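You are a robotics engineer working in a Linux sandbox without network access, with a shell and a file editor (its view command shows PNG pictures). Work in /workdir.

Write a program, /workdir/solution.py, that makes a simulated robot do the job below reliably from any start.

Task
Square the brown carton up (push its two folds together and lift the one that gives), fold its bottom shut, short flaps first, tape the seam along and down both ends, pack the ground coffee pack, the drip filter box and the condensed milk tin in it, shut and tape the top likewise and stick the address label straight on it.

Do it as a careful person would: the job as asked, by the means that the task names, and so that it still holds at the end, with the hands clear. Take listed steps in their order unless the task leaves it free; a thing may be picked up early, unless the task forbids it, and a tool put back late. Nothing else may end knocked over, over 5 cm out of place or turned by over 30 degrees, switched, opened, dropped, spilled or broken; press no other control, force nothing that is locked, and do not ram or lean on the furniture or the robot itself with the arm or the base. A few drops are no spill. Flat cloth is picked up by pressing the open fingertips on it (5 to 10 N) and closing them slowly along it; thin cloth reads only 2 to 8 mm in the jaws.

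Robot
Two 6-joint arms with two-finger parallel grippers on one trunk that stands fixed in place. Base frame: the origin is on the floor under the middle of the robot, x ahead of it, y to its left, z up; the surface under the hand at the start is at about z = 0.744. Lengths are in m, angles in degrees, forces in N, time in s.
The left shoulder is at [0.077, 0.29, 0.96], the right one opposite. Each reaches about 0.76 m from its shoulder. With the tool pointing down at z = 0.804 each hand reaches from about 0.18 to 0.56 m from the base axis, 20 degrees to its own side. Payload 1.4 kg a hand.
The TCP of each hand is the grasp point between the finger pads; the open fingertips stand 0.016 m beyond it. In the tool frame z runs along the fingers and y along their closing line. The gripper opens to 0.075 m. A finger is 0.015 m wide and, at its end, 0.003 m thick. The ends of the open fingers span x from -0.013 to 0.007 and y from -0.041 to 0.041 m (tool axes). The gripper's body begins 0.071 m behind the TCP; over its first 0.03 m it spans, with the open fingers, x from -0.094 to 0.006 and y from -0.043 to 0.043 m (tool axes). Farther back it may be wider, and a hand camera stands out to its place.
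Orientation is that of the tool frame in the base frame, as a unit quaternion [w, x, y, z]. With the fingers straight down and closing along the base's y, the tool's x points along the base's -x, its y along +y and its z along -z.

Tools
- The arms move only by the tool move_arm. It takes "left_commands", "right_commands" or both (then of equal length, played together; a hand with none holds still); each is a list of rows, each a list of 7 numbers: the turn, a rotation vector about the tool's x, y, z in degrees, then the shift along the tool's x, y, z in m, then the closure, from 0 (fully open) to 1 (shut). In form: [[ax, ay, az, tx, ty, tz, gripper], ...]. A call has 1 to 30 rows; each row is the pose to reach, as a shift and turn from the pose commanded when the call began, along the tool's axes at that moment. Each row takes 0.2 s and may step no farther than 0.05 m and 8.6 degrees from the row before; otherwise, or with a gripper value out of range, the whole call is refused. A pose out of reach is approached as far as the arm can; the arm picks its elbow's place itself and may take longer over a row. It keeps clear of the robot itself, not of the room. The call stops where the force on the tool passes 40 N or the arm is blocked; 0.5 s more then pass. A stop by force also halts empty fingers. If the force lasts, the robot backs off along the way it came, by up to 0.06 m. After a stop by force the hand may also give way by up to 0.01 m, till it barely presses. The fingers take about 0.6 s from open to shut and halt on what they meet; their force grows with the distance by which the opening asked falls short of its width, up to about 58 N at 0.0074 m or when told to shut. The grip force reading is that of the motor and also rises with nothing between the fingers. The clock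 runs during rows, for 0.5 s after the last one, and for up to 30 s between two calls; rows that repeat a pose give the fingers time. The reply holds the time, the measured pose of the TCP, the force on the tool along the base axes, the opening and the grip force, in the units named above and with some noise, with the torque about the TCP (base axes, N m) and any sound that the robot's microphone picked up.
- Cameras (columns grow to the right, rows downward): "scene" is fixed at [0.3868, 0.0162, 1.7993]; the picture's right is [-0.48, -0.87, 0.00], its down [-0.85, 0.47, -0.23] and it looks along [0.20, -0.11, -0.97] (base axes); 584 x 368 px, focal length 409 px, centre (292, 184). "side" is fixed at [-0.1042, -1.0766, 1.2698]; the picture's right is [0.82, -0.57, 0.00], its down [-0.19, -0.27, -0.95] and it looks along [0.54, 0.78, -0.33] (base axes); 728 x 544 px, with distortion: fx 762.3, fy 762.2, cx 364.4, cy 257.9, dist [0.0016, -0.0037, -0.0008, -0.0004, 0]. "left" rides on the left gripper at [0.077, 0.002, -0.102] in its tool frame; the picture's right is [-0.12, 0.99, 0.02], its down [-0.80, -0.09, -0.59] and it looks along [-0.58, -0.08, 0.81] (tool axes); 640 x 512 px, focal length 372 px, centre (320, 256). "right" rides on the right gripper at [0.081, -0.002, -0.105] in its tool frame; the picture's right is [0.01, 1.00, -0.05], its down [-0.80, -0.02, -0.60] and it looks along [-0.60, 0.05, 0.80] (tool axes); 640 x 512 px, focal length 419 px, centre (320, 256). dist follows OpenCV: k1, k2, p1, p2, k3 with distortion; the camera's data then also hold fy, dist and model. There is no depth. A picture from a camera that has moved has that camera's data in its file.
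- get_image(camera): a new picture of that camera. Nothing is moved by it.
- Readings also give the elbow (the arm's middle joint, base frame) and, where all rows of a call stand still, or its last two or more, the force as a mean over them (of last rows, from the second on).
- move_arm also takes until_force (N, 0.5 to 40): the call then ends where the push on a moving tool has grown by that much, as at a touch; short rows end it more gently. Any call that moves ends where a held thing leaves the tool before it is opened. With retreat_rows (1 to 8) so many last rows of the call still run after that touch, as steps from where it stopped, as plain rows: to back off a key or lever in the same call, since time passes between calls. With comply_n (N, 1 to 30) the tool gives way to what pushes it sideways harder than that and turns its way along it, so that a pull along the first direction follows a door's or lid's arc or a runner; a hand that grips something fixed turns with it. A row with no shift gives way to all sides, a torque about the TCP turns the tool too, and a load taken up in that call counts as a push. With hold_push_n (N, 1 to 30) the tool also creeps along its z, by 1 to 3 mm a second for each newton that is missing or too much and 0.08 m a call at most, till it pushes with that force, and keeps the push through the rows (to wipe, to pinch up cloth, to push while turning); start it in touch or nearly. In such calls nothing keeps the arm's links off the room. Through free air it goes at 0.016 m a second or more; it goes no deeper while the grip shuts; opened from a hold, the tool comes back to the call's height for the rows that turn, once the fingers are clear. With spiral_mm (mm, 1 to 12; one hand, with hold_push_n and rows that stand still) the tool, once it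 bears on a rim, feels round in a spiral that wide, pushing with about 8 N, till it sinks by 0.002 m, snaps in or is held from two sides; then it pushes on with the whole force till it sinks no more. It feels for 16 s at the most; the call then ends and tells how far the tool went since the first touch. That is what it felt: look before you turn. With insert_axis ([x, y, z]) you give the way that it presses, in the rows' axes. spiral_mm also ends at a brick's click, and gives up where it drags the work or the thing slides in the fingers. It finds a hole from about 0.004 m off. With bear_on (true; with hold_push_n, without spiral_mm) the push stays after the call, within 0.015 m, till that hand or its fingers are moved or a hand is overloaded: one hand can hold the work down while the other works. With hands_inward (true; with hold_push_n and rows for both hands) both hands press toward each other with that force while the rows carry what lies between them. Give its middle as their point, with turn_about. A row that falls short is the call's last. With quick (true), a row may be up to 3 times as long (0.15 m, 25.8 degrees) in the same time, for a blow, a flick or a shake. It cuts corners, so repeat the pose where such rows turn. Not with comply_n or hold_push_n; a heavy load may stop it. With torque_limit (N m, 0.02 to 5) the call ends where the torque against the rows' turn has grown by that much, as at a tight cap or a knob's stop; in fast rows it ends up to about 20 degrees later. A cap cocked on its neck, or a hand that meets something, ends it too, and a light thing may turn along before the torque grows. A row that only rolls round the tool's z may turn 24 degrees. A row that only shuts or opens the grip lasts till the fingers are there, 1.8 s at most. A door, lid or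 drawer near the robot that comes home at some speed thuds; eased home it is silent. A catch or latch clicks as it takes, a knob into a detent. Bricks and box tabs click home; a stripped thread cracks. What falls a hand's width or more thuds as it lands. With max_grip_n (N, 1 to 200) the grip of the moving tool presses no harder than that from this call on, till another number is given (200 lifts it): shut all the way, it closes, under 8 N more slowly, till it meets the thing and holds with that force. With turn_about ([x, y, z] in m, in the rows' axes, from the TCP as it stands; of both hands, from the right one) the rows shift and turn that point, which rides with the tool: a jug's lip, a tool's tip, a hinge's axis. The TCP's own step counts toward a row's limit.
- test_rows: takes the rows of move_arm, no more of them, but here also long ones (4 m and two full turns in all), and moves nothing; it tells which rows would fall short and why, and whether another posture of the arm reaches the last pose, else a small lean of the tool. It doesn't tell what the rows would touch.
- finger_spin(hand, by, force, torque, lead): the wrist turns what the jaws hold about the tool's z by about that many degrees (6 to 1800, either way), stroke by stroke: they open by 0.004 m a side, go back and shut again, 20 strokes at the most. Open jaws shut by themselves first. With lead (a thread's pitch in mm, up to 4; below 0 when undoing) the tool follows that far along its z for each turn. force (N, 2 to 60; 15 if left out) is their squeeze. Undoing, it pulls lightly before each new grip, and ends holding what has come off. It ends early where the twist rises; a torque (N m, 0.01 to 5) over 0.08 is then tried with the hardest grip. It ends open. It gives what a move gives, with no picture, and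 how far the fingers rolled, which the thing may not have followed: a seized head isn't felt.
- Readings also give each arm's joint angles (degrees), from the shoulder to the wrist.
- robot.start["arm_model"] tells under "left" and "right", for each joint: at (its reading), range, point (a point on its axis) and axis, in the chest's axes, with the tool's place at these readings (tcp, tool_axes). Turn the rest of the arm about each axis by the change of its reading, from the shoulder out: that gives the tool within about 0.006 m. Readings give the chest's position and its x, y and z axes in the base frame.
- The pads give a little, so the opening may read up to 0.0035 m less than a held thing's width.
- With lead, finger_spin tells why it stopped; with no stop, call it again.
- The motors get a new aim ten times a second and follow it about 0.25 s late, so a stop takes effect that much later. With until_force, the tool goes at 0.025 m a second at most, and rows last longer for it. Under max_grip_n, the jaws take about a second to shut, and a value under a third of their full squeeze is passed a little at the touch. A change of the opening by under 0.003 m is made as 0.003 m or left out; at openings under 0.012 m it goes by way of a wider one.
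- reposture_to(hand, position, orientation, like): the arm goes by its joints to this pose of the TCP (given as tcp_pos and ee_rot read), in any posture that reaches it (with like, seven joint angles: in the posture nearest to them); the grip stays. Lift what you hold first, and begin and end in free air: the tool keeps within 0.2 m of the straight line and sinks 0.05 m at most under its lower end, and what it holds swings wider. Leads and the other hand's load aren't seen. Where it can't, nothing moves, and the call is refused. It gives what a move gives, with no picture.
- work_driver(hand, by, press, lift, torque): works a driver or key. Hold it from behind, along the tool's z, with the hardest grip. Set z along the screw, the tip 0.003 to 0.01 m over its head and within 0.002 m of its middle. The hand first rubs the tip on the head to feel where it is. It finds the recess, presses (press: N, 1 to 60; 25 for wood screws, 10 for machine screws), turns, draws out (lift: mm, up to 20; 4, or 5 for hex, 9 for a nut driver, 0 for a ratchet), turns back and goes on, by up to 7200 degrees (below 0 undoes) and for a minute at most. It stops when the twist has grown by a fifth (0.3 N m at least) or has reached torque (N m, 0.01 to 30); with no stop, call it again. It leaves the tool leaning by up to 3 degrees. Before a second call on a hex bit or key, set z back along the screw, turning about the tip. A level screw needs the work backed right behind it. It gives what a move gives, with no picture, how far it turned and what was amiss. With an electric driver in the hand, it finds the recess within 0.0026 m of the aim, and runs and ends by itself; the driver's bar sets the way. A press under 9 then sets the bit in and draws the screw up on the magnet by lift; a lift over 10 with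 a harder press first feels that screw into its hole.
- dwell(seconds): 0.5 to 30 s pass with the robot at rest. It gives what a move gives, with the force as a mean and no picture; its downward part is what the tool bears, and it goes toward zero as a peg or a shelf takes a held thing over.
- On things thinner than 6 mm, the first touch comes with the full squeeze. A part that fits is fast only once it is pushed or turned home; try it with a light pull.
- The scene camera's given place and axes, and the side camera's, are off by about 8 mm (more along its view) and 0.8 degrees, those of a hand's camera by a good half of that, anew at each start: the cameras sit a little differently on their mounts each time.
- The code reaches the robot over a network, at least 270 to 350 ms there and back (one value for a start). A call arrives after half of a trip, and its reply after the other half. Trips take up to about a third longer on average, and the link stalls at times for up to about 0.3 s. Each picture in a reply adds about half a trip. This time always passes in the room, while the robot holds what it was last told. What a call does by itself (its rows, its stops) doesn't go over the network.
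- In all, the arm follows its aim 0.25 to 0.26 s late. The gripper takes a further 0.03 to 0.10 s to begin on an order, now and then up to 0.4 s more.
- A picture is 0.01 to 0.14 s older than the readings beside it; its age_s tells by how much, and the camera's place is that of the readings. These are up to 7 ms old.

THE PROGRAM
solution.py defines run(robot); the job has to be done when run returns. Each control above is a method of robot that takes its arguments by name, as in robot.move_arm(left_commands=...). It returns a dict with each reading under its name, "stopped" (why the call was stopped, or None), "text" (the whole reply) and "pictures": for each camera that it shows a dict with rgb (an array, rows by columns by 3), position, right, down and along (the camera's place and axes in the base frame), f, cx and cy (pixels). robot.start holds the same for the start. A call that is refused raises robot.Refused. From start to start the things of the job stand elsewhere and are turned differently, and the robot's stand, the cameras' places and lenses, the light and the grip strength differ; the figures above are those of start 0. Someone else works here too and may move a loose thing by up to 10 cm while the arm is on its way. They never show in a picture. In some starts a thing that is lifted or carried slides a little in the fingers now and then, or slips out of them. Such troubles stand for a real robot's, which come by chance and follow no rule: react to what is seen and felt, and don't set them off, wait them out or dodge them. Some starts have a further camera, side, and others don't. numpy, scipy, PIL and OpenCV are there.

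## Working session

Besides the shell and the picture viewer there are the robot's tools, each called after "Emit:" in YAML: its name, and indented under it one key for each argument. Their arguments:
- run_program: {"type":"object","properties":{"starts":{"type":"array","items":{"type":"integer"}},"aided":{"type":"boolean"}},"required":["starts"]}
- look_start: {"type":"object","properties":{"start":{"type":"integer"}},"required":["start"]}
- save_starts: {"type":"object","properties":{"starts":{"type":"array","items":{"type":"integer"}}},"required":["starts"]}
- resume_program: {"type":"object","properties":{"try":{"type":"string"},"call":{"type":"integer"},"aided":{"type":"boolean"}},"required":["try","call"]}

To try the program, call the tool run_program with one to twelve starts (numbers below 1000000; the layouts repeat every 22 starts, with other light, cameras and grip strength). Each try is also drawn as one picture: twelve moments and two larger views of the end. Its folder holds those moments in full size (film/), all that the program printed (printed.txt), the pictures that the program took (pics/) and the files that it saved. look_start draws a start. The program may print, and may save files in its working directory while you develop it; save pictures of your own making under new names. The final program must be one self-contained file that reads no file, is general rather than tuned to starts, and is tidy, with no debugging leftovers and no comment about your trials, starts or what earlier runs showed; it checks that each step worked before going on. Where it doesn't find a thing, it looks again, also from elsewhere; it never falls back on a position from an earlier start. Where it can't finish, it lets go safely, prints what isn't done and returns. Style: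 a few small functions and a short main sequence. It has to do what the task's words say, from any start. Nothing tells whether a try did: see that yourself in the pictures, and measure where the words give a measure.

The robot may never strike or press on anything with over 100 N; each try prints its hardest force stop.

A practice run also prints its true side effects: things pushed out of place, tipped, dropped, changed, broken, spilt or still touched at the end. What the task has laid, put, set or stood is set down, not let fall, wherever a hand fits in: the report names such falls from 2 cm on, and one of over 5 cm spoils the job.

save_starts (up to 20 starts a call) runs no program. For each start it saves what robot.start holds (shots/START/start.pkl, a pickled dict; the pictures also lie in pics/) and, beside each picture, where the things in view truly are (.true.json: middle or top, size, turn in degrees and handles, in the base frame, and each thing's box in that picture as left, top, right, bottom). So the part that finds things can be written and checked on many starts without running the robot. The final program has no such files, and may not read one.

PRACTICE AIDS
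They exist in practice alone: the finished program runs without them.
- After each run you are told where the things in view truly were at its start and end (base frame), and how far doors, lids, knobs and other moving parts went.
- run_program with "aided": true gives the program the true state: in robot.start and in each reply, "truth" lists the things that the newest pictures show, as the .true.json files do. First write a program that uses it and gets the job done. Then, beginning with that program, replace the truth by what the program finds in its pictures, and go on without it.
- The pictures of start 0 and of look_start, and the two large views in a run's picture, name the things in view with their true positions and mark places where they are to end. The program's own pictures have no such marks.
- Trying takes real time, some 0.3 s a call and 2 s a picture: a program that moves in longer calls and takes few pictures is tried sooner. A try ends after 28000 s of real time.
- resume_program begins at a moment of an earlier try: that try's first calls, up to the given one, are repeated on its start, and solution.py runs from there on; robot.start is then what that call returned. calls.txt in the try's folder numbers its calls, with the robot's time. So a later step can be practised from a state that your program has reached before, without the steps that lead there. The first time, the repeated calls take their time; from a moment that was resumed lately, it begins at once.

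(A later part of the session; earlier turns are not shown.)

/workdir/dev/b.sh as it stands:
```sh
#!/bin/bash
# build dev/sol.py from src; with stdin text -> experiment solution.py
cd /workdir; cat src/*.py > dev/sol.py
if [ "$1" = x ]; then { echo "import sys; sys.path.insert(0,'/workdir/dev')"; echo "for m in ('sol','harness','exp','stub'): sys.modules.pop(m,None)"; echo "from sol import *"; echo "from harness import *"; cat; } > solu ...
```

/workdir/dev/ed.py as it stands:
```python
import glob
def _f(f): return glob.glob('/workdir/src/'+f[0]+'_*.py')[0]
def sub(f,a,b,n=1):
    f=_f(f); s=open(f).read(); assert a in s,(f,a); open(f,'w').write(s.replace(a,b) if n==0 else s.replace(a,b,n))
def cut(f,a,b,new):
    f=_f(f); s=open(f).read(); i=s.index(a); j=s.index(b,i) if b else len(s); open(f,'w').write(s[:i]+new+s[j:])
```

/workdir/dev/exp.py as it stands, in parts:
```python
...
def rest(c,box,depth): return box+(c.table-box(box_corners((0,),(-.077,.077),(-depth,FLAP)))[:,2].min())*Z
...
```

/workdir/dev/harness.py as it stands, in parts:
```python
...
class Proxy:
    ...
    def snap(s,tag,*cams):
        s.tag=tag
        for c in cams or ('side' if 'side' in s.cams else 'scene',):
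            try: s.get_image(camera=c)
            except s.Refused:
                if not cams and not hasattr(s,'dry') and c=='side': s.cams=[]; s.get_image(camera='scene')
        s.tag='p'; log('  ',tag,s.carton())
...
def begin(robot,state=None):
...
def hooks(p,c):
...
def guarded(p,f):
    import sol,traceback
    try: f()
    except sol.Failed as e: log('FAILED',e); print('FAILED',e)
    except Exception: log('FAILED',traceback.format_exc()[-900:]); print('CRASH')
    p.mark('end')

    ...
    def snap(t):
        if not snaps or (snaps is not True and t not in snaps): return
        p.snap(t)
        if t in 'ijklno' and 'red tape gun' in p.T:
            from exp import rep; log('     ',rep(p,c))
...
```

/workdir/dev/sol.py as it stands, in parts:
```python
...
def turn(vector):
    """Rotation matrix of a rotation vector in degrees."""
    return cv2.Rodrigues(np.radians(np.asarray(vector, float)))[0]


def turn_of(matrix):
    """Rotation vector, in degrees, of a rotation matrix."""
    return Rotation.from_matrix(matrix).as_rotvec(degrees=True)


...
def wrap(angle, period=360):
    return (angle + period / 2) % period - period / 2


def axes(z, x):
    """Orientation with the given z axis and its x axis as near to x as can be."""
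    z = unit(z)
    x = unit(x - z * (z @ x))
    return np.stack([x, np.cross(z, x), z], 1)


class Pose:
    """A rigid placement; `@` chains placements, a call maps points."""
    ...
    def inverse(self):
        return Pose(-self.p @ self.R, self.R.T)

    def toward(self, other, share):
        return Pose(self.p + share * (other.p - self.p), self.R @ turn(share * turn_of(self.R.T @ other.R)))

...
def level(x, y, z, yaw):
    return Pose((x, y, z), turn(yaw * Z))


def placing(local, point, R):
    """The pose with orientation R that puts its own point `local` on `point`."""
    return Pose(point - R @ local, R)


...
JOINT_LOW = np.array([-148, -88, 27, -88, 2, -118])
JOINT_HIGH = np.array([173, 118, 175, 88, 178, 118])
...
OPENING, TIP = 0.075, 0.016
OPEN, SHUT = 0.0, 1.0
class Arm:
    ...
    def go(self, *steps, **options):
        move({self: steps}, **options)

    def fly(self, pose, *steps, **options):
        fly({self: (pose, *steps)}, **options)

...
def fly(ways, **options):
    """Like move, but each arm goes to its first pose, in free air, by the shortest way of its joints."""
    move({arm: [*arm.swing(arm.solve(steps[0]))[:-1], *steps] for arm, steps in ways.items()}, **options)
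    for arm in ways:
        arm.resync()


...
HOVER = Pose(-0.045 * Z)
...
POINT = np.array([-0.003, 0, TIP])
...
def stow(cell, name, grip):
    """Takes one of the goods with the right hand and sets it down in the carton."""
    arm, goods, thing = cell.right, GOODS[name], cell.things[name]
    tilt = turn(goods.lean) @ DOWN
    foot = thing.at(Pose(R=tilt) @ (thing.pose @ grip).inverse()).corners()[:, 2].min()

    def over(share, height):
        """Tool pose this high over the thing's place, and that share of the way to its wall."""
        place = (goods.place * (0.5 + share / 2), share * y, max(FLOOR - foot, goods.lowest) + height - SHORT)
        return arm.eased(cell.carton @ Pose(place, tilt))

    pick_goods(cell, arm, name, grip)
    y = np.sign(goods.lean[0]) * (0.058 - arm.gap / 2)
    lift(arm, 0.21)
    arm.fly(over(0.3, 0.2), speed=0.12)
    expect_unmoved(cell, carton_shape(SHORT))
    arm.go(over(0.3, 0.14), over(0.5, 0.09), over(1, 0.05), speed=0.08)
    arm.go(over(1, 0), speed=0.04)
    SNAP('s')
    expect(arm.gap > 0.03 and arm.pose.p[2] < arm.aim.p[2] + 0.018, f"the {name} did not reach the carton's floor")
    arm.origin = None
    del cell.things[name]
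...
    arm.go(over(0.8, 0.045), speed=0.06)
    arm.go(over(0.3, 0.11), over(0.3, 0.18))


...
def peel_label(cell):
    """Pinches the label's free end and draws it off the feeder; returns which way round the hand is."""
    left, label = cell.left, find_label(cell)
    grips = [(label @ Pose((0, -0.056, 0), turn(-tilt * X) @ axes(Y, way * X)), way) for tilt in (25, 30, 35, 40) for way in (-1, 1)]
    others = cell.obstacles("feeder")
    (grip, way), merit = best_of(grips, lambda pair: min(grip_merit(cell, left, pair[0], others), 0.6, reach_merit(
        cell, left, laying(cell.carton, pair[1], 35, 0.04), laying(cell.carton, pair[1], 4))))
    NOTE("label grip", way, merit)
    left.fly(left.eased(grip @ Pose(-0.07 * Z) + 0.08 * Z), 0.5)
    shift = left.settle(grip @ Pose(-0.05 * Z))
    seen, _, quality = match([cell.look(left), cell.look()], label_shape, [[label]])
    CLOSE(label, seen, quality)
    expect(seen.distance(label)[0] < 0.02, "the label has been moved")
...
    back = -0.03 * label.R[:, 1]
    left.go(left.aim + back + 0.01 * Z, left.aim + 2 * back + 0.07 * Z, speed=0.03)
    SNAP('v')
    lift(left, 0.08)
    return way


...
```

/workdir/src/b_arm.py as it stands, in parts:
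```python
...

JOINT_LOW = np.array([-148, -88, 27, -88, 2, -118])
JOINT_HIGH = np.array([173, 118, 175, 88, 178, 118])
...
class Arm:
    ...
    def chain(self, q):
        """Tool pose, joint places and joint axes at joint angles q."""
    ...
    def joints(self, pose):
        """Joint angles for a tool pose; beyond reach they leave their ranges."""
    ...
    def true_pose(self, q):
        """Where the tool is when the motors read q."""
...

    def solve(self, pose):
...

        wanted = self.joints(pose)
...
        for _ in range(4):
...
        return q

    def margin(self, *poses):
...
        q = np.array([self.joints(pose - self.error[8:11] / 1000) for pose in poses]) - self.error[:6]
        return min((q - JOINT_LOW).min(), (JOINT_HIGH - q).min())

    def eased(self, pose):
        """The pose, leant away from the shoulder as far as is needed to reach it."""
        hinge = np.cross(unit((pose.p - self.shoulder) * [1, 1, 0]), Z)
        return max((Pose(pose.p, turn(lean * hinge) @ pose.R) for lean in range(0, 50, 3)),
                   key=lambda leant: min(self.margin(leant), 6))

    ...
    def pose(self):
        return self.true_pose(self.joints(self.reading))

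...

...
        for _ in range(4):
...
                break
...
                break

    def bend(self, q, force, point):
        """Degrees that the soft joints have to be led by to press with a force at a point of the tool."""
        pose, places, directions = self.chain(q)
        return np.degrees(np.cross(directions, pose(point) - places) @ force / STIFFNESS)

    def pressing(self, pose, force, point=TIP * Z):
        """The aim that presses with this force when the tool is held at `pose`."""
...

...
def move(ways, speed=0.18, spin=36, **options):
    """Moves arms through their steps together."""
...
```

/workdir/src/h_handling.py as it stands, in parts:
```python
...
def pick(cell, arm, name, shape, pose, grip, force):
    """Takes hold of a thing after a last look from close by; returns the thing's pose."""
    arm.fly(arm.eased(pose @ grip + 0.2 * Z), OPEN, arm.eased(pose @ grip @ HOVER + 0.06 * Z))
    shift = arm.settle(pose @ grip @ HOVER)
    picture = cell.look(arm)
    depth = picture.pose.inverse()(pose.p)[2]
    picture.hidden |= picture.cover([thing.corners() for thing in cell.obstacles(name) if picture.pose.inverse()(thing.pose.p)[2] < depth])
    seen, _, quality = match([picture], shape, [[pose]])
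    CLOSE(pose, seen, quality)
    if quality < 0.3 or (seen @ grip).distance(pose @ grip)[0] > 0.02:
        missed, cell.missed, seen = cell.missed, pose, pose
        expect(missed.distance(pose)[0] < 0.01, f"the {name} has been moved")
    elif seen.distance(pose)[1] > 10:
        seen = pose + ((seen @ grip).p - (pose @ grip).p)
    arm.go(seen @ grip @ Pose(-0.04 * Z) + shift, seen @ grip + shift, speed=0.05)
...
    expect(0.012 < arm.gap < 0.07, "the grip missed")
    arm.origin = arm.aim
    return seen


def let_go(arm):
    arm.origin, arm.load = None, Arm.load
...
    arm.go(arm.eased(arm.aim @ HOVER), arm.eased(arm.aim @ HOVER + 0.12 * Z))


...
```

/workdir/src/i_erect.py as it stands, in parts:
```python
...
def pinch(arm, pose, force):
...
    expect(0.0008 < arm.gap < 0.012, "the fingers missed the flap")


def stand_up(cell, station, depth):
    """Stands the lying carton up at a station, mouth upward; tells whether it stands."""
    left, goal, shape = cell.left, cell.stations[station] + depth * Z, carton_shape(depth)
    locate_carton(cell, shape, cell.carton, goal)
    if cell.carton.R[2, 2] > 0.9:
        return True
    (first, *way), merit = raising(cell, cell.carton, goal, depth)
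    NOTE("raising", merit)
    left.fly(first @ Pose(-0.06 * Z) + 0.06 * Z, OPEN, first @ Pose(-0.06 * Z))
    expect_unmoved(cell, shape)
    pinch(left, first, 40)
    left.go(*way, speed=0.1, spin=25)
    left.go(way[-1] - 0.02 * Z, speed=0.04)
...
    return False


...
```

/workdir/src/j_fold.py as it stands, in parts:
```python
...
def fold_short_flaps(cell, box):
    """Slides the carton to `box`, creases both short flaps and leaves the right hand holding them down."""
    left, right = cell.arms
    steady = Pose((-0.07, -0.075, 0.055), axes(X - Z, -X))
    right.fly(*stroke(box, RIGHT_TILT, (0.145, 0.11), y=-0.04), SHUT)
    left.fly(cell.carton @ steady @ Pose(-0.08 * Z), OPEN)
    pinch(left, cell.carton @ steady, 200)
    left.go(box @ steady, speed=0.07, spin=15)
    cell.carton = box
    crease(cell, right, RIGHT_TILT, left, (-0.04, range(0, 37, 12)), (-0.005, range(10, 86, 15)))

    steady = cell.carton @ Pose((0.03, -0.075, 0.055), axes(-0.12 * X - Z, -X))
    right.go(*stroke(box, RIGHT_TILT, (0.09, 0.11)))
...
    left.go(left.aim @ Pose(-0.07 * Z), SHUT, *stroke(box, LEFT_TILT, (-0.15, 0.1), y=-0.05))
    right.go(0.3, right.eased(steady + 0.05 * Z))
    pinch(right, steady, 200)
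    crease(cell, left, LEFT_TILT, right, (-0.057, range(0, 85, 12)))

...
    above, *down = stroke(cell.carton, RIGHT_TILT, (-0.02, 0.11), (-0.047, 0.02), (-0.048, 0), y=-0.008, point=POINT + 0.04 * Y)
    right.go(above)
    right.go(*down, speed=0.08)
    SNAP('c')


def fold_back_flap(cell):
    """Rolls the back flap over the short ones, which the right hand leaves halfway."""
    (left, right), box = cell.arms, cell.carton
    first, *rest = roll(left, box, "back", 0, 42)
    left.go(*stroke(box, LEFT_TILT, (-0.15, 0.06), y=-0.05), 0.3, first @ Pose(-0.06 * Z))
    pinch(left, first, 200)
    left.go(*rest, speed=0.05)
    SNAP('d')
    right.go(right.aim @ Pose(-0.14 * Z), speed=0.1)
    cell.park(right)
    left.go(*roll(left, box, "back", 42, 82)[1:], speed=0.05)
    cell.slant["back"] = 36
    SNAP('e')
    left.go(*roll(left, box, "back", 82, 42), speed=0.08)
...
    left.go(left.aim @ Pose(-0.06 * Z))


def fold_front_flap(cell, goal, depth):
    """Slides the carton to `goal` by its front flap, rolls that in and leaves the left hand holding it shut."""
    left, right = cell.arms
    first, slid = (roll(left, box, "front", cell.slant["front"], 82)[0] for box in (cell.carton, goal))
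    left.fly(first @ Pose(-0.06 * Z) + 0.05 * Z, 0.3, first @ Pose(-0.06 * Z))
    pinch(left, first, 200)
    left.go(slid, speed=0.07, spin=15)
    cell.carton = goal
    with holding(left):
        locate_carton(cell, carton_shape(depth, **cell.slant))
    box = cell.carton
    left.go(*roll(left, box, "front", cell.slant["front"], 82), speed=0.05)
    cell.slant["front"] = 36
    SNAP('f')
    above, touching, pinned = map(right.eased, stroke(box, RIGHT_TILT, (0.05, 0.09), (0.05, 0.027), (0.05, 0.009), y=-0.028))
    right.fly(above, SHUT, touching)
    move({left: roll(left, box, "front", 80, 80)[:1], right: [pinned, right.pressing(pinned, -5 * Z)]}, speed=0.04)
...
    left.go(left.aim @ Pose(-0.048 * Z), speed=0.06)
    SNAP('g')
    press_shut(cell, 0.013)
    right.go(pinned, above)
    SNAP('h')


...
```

View /workdir/pics/m.png

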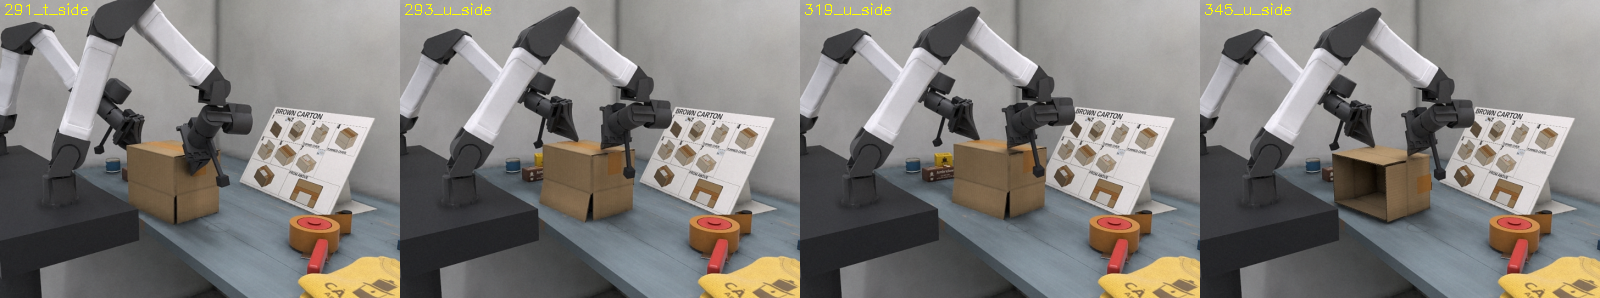

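```bash
cd /workdir/dev; python3 - <<'E'
from ed import *
sub('b','JOINT_LOW = np.array([-148, -88, 18,','JOINT_LOW = np.array([-148, -88, 27,')
cut('b','    def solve(','    def eased','''    def solve(self, pose):
        """Motor angles that bring the tool to a true pose; beyond reach, its place counts more than its turn."""
        def misfit(q):
            reached = self.true_pose(q)
            return np.r_[1000 * (reached(TIP * Z) - pose(TIP * Z)), turn_of(pose.R.T @ reached.R) / 2]

        wanted = self.joints(pose)
        q = wanted.clip(JOINT_LOW, JOINT_HIGH)
        for _ in range(4):
            q = np.clip(q + wanted - self.joints(self.true_pose(q)), JOINT_LOW, JOINT_HIGH)
        if np.abs(misfit(q)).max() > 0.7:
            q = least_squares(misfit, q, bounds=(JOINT_LOW, JOINT_HIGH), method="dogbox", max_nfev=8).x
        return q

    def margin(self, *poses):
        """Degrees left, over these poses, to the nearest joint limit."""
        q = np.array([self.joints(pose - self.error[8:11] / 1000) for pose in poses]) - self.error[:6]
        return min((q - JOINT_LOW).min(), (JOINT_HIGH - q).min())

''')
sub('b','''        q = self.joints(pose)
        return self.chain(q + self.bend(q, force, point))[0]''','''        q = self.solve(pose)
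        return self.true_pose(q + self.bend(q, force, point))''')
sub('b','q = np.clip(self.solve(pose), JOINT_LOW, JOINT_HIGH)','q = self.solve(pose)')
sub('b','''    def bend(self''','''    def jaws(self, closure, **options):
        """Shuts or opens the fingers and waits till they have come to rest."""
        self.go(closure, closure, **options)
        for _ in range(4):
            before = self.gap
            if abs(before - OPENING * (1 - closure)) < 0.004:
                break
            self.go(closure)
            if abs(self.gap - before) < 0.0015:
                break

    def bend(self''')
sub('h','arm.go(SHUT, SHUT, max_grip_n=force)','arm.jaws(SHUT, max_grip_n=force)')
sub('h','''    arm.go(arm.aim, OPEN, OPEN, arm.eased(arm.aim @ HOVER),''','''    arm.jaws(OPEN)
    arm.go(arm.eased(arm.aim @ HOVER),''')
sub('i','''    arm.go(pose, SHUT, SHUT, speed=0.08, max_grip_n=force)
''','''    arm.go(pose, speed=0.08)
    arm.jaws(SHUT, max_grip_n=force)
''')
sub('i','''    left.go(0.3, 0.3, left.aim @ Pose(-0.08 * Z))''','''    left.jaws(0.3)
    left.go(left.aim @ Pose(-0.08 * Z))''')
sub('j','''    left.go(0.5, 0.5, left.aim @ Pose(-0.07 * Z),''','''    left.jaws(0.5)
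    left.go(left.aim @ Pose(-0.07 * Z),''')
sub('j','''    right.go(OPEN, OPEN, right.eased(steady + 0.055 * Z))''','''    right.jaws(OPEN)
    right.go(right.eased(steady + 0.055 * Z))''')
sub('j','''82, 42), 0.5, 0.5, speed=0.08)
''','''82, 42), speed=0.08)
    left.jaws(0.5)
''')
sub('j','''    left.go(0.85, 0.85, left.aim''','''    left.jaws(0.85)
    left.go(left.aim''')
sub('l','''    arm.go(*[max(1 - (arm.gap + 0.012) / OPENING, OPEN)] * 2, over''','''    arm.jaws(max(1 - (arm.gap + 0.012) / OPENING, OPEN))
    arm.go(over''')
sub('m','''    left.go(grip + shift + 0.003 * Z, SHUT, SHUT, speed=0.04, max_grip_n=200)
''','''    left.go(grip + shift + 0.003 * Z, speed=0.04)
    left.jaws(SHUT, max_grip_n=200)
''')
sub('m','''    left.go(0.85, 0.85, left.aim''','''    left.jaws(0.85)
    left.go(left.aim''')
E
cd ..; dev/b.sh x <<'E'
def run(robot):
    p,c=begin(robot,('073_start11','bottom')); hooks(p,c); L,R=c.arms
    def foot():
        p.snap('z'); t=p.T['brown carton']; yaw=wrap(t['yaw']+70,180)-70
        m=level(*(t['centre']+p.gauge),yaw)([0,.075,0]); return level(m[0],m[1],c.table,yaw)
    def cl(F,tl,*steps):
        return {a:[a.pressing(placing(POINT,F((a.sign*(.1158+off),y,z)),tl[a]),-f*a.sign*F.R[:,0]) for y,z,off,f in steps] for a in c.arms}
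    def rel():
        p.snap('y'); t=p.T['brown carton']; W=Pose(t['centre']+p.gauge,turn((wrap(t['yaw']+70,180)-70)*Z)@turn((90-t['tilt'])*X))
        return ' '.join([str(t['centre'][2]),str(t['tilt'])]+[I(W.inverse()(a.pose(POINT))*1000) for a in c.arms])
    A={L:axes((0.4,-0.7,-0.6),-Z),R:axes((0.2,0.85,-0.72),-Z)}
    B={L:axes((0.15,-0.8,-0.6),Z),R:axes((0.15,0.8,-0.6),Z)}
    C={L:axes((0.2,-0.6,-1),-X),R:axes((0.2,0.6,-1),-X)}
    D={L:axes((0.4,-0.9,-0.3),-X),R:axes((0.3,0.9,-0.3),-X)}
    def job():
        for name,tl,y,f in (('turn',A,0,9),('A0',A,0,9),('A45',A,-.045,9),('A45hard',A,-.045,18),('B45',B,-.045,9),('C45',C,-.045,9),('D45',D,-.045,9),('A45soft',A,-.045,4),('A20',A,-.02,9)):
            F=foot(); z=.127
            fly({a:[a.eased(P[0]),SHUT,P[1]] for a,P in cl(F,tl,(y,z+.09,.05,0),(y,z,.03,0)).items()})
            move(cl(F,tl,(y,z,0,0),(y,z,0,f)),speed=.05); r0=rel()
            if name=='turn':
                G=c.stations['tip']; W=[cl(F.toward(G,s),tl,(y,z,0,f)) for s in np.linspace(0,1,6)]; move({a:[w[a][0] for w in W] for a in c.arms},speed=.06); F=G
            move(cl(F,tl,(y,z+.025,0,f)),speed=.04); r1=rel()
            log('TEST',name,r0,'->',r1,[round(a.margin(a.aim)) for a in c.arms])
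            move(cl(F,tl,(y,z,0,f),(y,z,0,0),(y,z,.04,0),(y,z+.12,.06,0)),speed=.07)
    guarded(p,job)
E
```

```text
(no output)
```

Emit:
resume_program:
  try: "073_start11"
  call: 282
  aided: true

```text
start 11: the program ran to its end; ended at 731 s after 73 calls; force stops 0; side effects: none; picture: runs/074_start11/film.png
truly, at the start (base frame, m): brown carton middle [0.456, -0.176, 0.734], turned -5.0 degrees; ground coffee pack middle [0.495, 0.18, 0.755], turned 177.0 degrees; brown carton inside top [0.452, -0.221, 0.811], turned -5.0 degrees; drip filter box middle [0.476, 0.062, 0.769], turned -18.0 degrees; condensed milk tin middle [0.458, 0.314, 0.76], turned -136.0 degrees; address label middle [0.68, 0.145, 0.808], turned -82.0 degrees; brown carton left wall middle [0.421, -0.173, 0.741], turned to 2.0 degrees (shut 90.0, open 0.0); brown carton left bottom flap middle [0.414, -0.258, 0.741], turned to 0.0 degrees (shut 90.0, open 0.0); brown carton front bottom flap middle [0.449, -0.265, 0.734], turned to 0.0 degrees (shut 90.0, open 0.0); brown carton left top flap middle [0.428, -0.089, 0.741], turned to 0.0 degrees (shut 90.0, open 0.0); brown carton front top flap middle [0.464, -0.088, 0.734], turned to 0.0 degrees (shut 90.0, open 0.0); brown carton back wall middle [0.606, -0.189, 0.743], turned to 178.0 degrees (shut 90.0, open 0.0); brown carton back bottom flap middle [0.598, -0.278, 0.743], turned to 0.0 degrees (shut 90.0, open 0.0); brown carton back top flap middle [0.613, -0.1, 0.743], turned to 0.0 degrees (shut 90.0, open 0.0); brown carton right bottom flap middle [0.633, -0.277, 0.737], turned to -0.0 degrees (shut 90.0, open 0.0); red tape gun middle [0.515, -0.49, 0.761], turned -43.0 degrees
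truly, at the end (base frame, m): brown carton middle [0.305, -0.153, 0.859], turned -67.0 degrees; ground coffee pack middle [0.495, 0.18, 0.755], turned 177.0 degrees; brown carton inside top [0.376, -0.123, 0.903], turned -67.0 degrees; drip filter box middle [0.558, 0.254, 0.769], turned -20.0 degrees; condensed milk tin middle [0.458, 0.314, 0.76], turned -136.0 degrees; address label middle [0.68, 0.145, 0.808], turned -82.0 degrees; brown carton left bottom flap middle [0.348, -0.058, 0.906], turned to 89.8 degrees (shut 90.0, open 0.0); brown carton right bottom flap middle [0.407, -0.193, 0.906], turned to 89.8 degrees (shut 90.0, open 0.0); brown carton left wall middle [0.334, -0.022, 0.859], turned to 88.0 degrees (shut 90.0, open 0.0); brown carton right wall middle [0.42, -0.229, 0.859], turned to 88.0 degrees (shut 90.0, open 0.0); brown carton front bottom flap middle [0.341, -0.138, 0.909], turned to 90.1 degrees (shut 90.0, open 0.0); brown carton back bottom flap middle [0.414, -0.113, 0.909], turned to 90.1 degrees (shut 90.0, open 0.0); brown carton left top flap middle [0.334, -0.022, 0.774], turned to -0.0 degrees (shut 90.0, open 0.0); brown carton right top flap middle [0.42, -0.229, 0.774], turned to 0.0 degrees (shut 90.0, open 0.0); brown carton back wall middle [0.449, -0.098, 0.859], turned to 92.0 degrees (shut 90.0, open 0.0); brown carton front top flap middle [0.306, -0.152, 0.77], turned to 1.0 degrees (shut 90.0, open 0.0)
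truly, parts that move: brown carton left wall turns from 90 (shut) to 0 (open) degrees: 2 at the start, 2 to 135 on the way, 88 at the end; brown carton left bottom flap turns from 90 (shut) to 0 (open) degrees: 0 at the start, -0.2 to 96.6 on the way, 89.8 at the end; brown carton front bottom flap turns from 90 (shut) to 0 (open) degrees: 0 at the start, -0.8 to 90.3 on the way, 90.1 at the end; brown carton left top flap turns from 90 (shut) to 0 (open) degrees: 0 at the start, 0 to 0 on the way, -0 at the end; brown carton front top flap turns from 90 (shut) to 0 (open) degrees: 0 at the start, -1.5 to 5.6 on the way, 1 at the end; brown carton back wall turns from 90 (shut) to 0 (open) degrees: 178 at the start, 45 to 178 on the way, 92 at the end; brown carton back bottom flap turns from 90 (shut) to 0 (open) degrees: 0 at the start, -11.9 to 90.3 on the way, 90.1 at the end; brown carton back top flap turns from 90 (shut) to 0 (open) degrees: 0 at the start, -4.4 to 1.9 on the way, 1 at the end
```

```bash
cd /workdir; grep -E 'TEST|FAILED|OOR|stopped' runs/074*/log.txt | cut -c1-200
```

```text
TEST turn 0.859 90 -108,76,3 115,75,-1 -> 0.857 77 -106,99,2 117,95,6 [62, 26]
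TEST A0 0.859 90 -108,72,4 115,72,-1 -> 0.859 90 -108,76,27 115,71,26 [55, 28]
TEST A45 0.859 90 -109,29,3 113,26,1 -> 0.859 90 -109,32,28 114,27,26 [46, 25]
TEST A45hard 0.859 90 -107,27,3 110,25,0 -> 0.887 101 -107,30,4 112,27,3 [45, 26]
TEST B45 0.859 90 -113,32,2 116,26,-3 -> 0.881 97 -112,33,6 118,24,3 [-1, 26]
TEST C45 0.859 90 -108,29,4 114,28,0 -> 0.887 101 -107,29,4 116,28,1 [65, 32]
TEST D45 0.859 90 -108,29,4 116,25,-2 -> 0.877 95 -107,29,11 118,19,8 [21, 16]
TEST A45soft 0.859 90 -110,30,4 114,27,-2 -> 0.859 90 -110,32,29 115,28,24 [37, 32]
TEST A20 0.859 90 -109,58,5 113,55,0 -> 0.886 99 -109,62,9 114,54,6 [38, 34]
```

```bash
cd /workdir; wc -l src/*.py; cat dev/b.sh; cat dev/sum.sh; cat dev/lg.sh
```

```text
  110 src/a_geometry.py
  242 src/b_arm.py
  100 src/c_pictures.py
  150 src/d_calibrate.py
   47 src/e_things.py
  130 src/f_cell.py
  216 src/g_seeing.py
  199 src/h_handling.py
  209 src/i_erect.py
  146 src/j_fold.py
   87 src/k_tape.py
   51 src/l_pack.py
   66 src/m_label.py
   81 src/n_main.py
    5 src/z_dev.py
 1839 total
#!/bin/bash
# build dev/sol.py from src; with stdin text -> experiment solution.py
cd /workdir; cat src/*.py > dev/sol.py
if [ "$1" = x ]; then { echo "import sys; sys.path.insert(0,'/workdir/dev')"; echo "for m in ('sol','harness','exp','stub'): sys.modules.pop(m,None)"; echo "from sol import *"; echo "from harness import *"; cat; } > solution.py; fi
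#!/bin/bash
# sum.sh [runprefix] [pattern]: notable log lines of all starts of a run
cd /workdir; r=${1:-$(ls runs | tail -1 | cut -c1-3)}
for d in runs/${r}*; do echo -n "${d#*start}: "; grep -E "${2:-FAILED|MARK|NOTE|OOR|leant|thud|crack}" $d/log.txt | sed -E 's/^(#[0-9]+( repos)?).*g=-?[0-9]+/\1/; s/MARK |NOTE //' | uniq | cut -c1-${W:-90} | tr -s ' ' | tr '\n' ';'; echo; done
#!/bin/bash
# lg.sh run [from-pattern] [n]: compact log
cd /workdir; awk -v p="${2:-.}" '$0~p{f=1} f' $(ls -d runs/$1 runs/$1* 2>/dev/null | head -1)/log.txt | grep -v ' repos ' | grep -vE '^#[0-9]+ (l [12][0-9][0-9],[0-9]+,1[01][0-9][0-9] [^|]*\| )?r [12][0-9][0-9],-[0-9]+,1[01][0-9][0-9] [^ ]* [^ ]* g=75$' | sed 's/heard: //; s/; the comm.*//' | cut -c1-${W:-170} | head -${3:-90}
```

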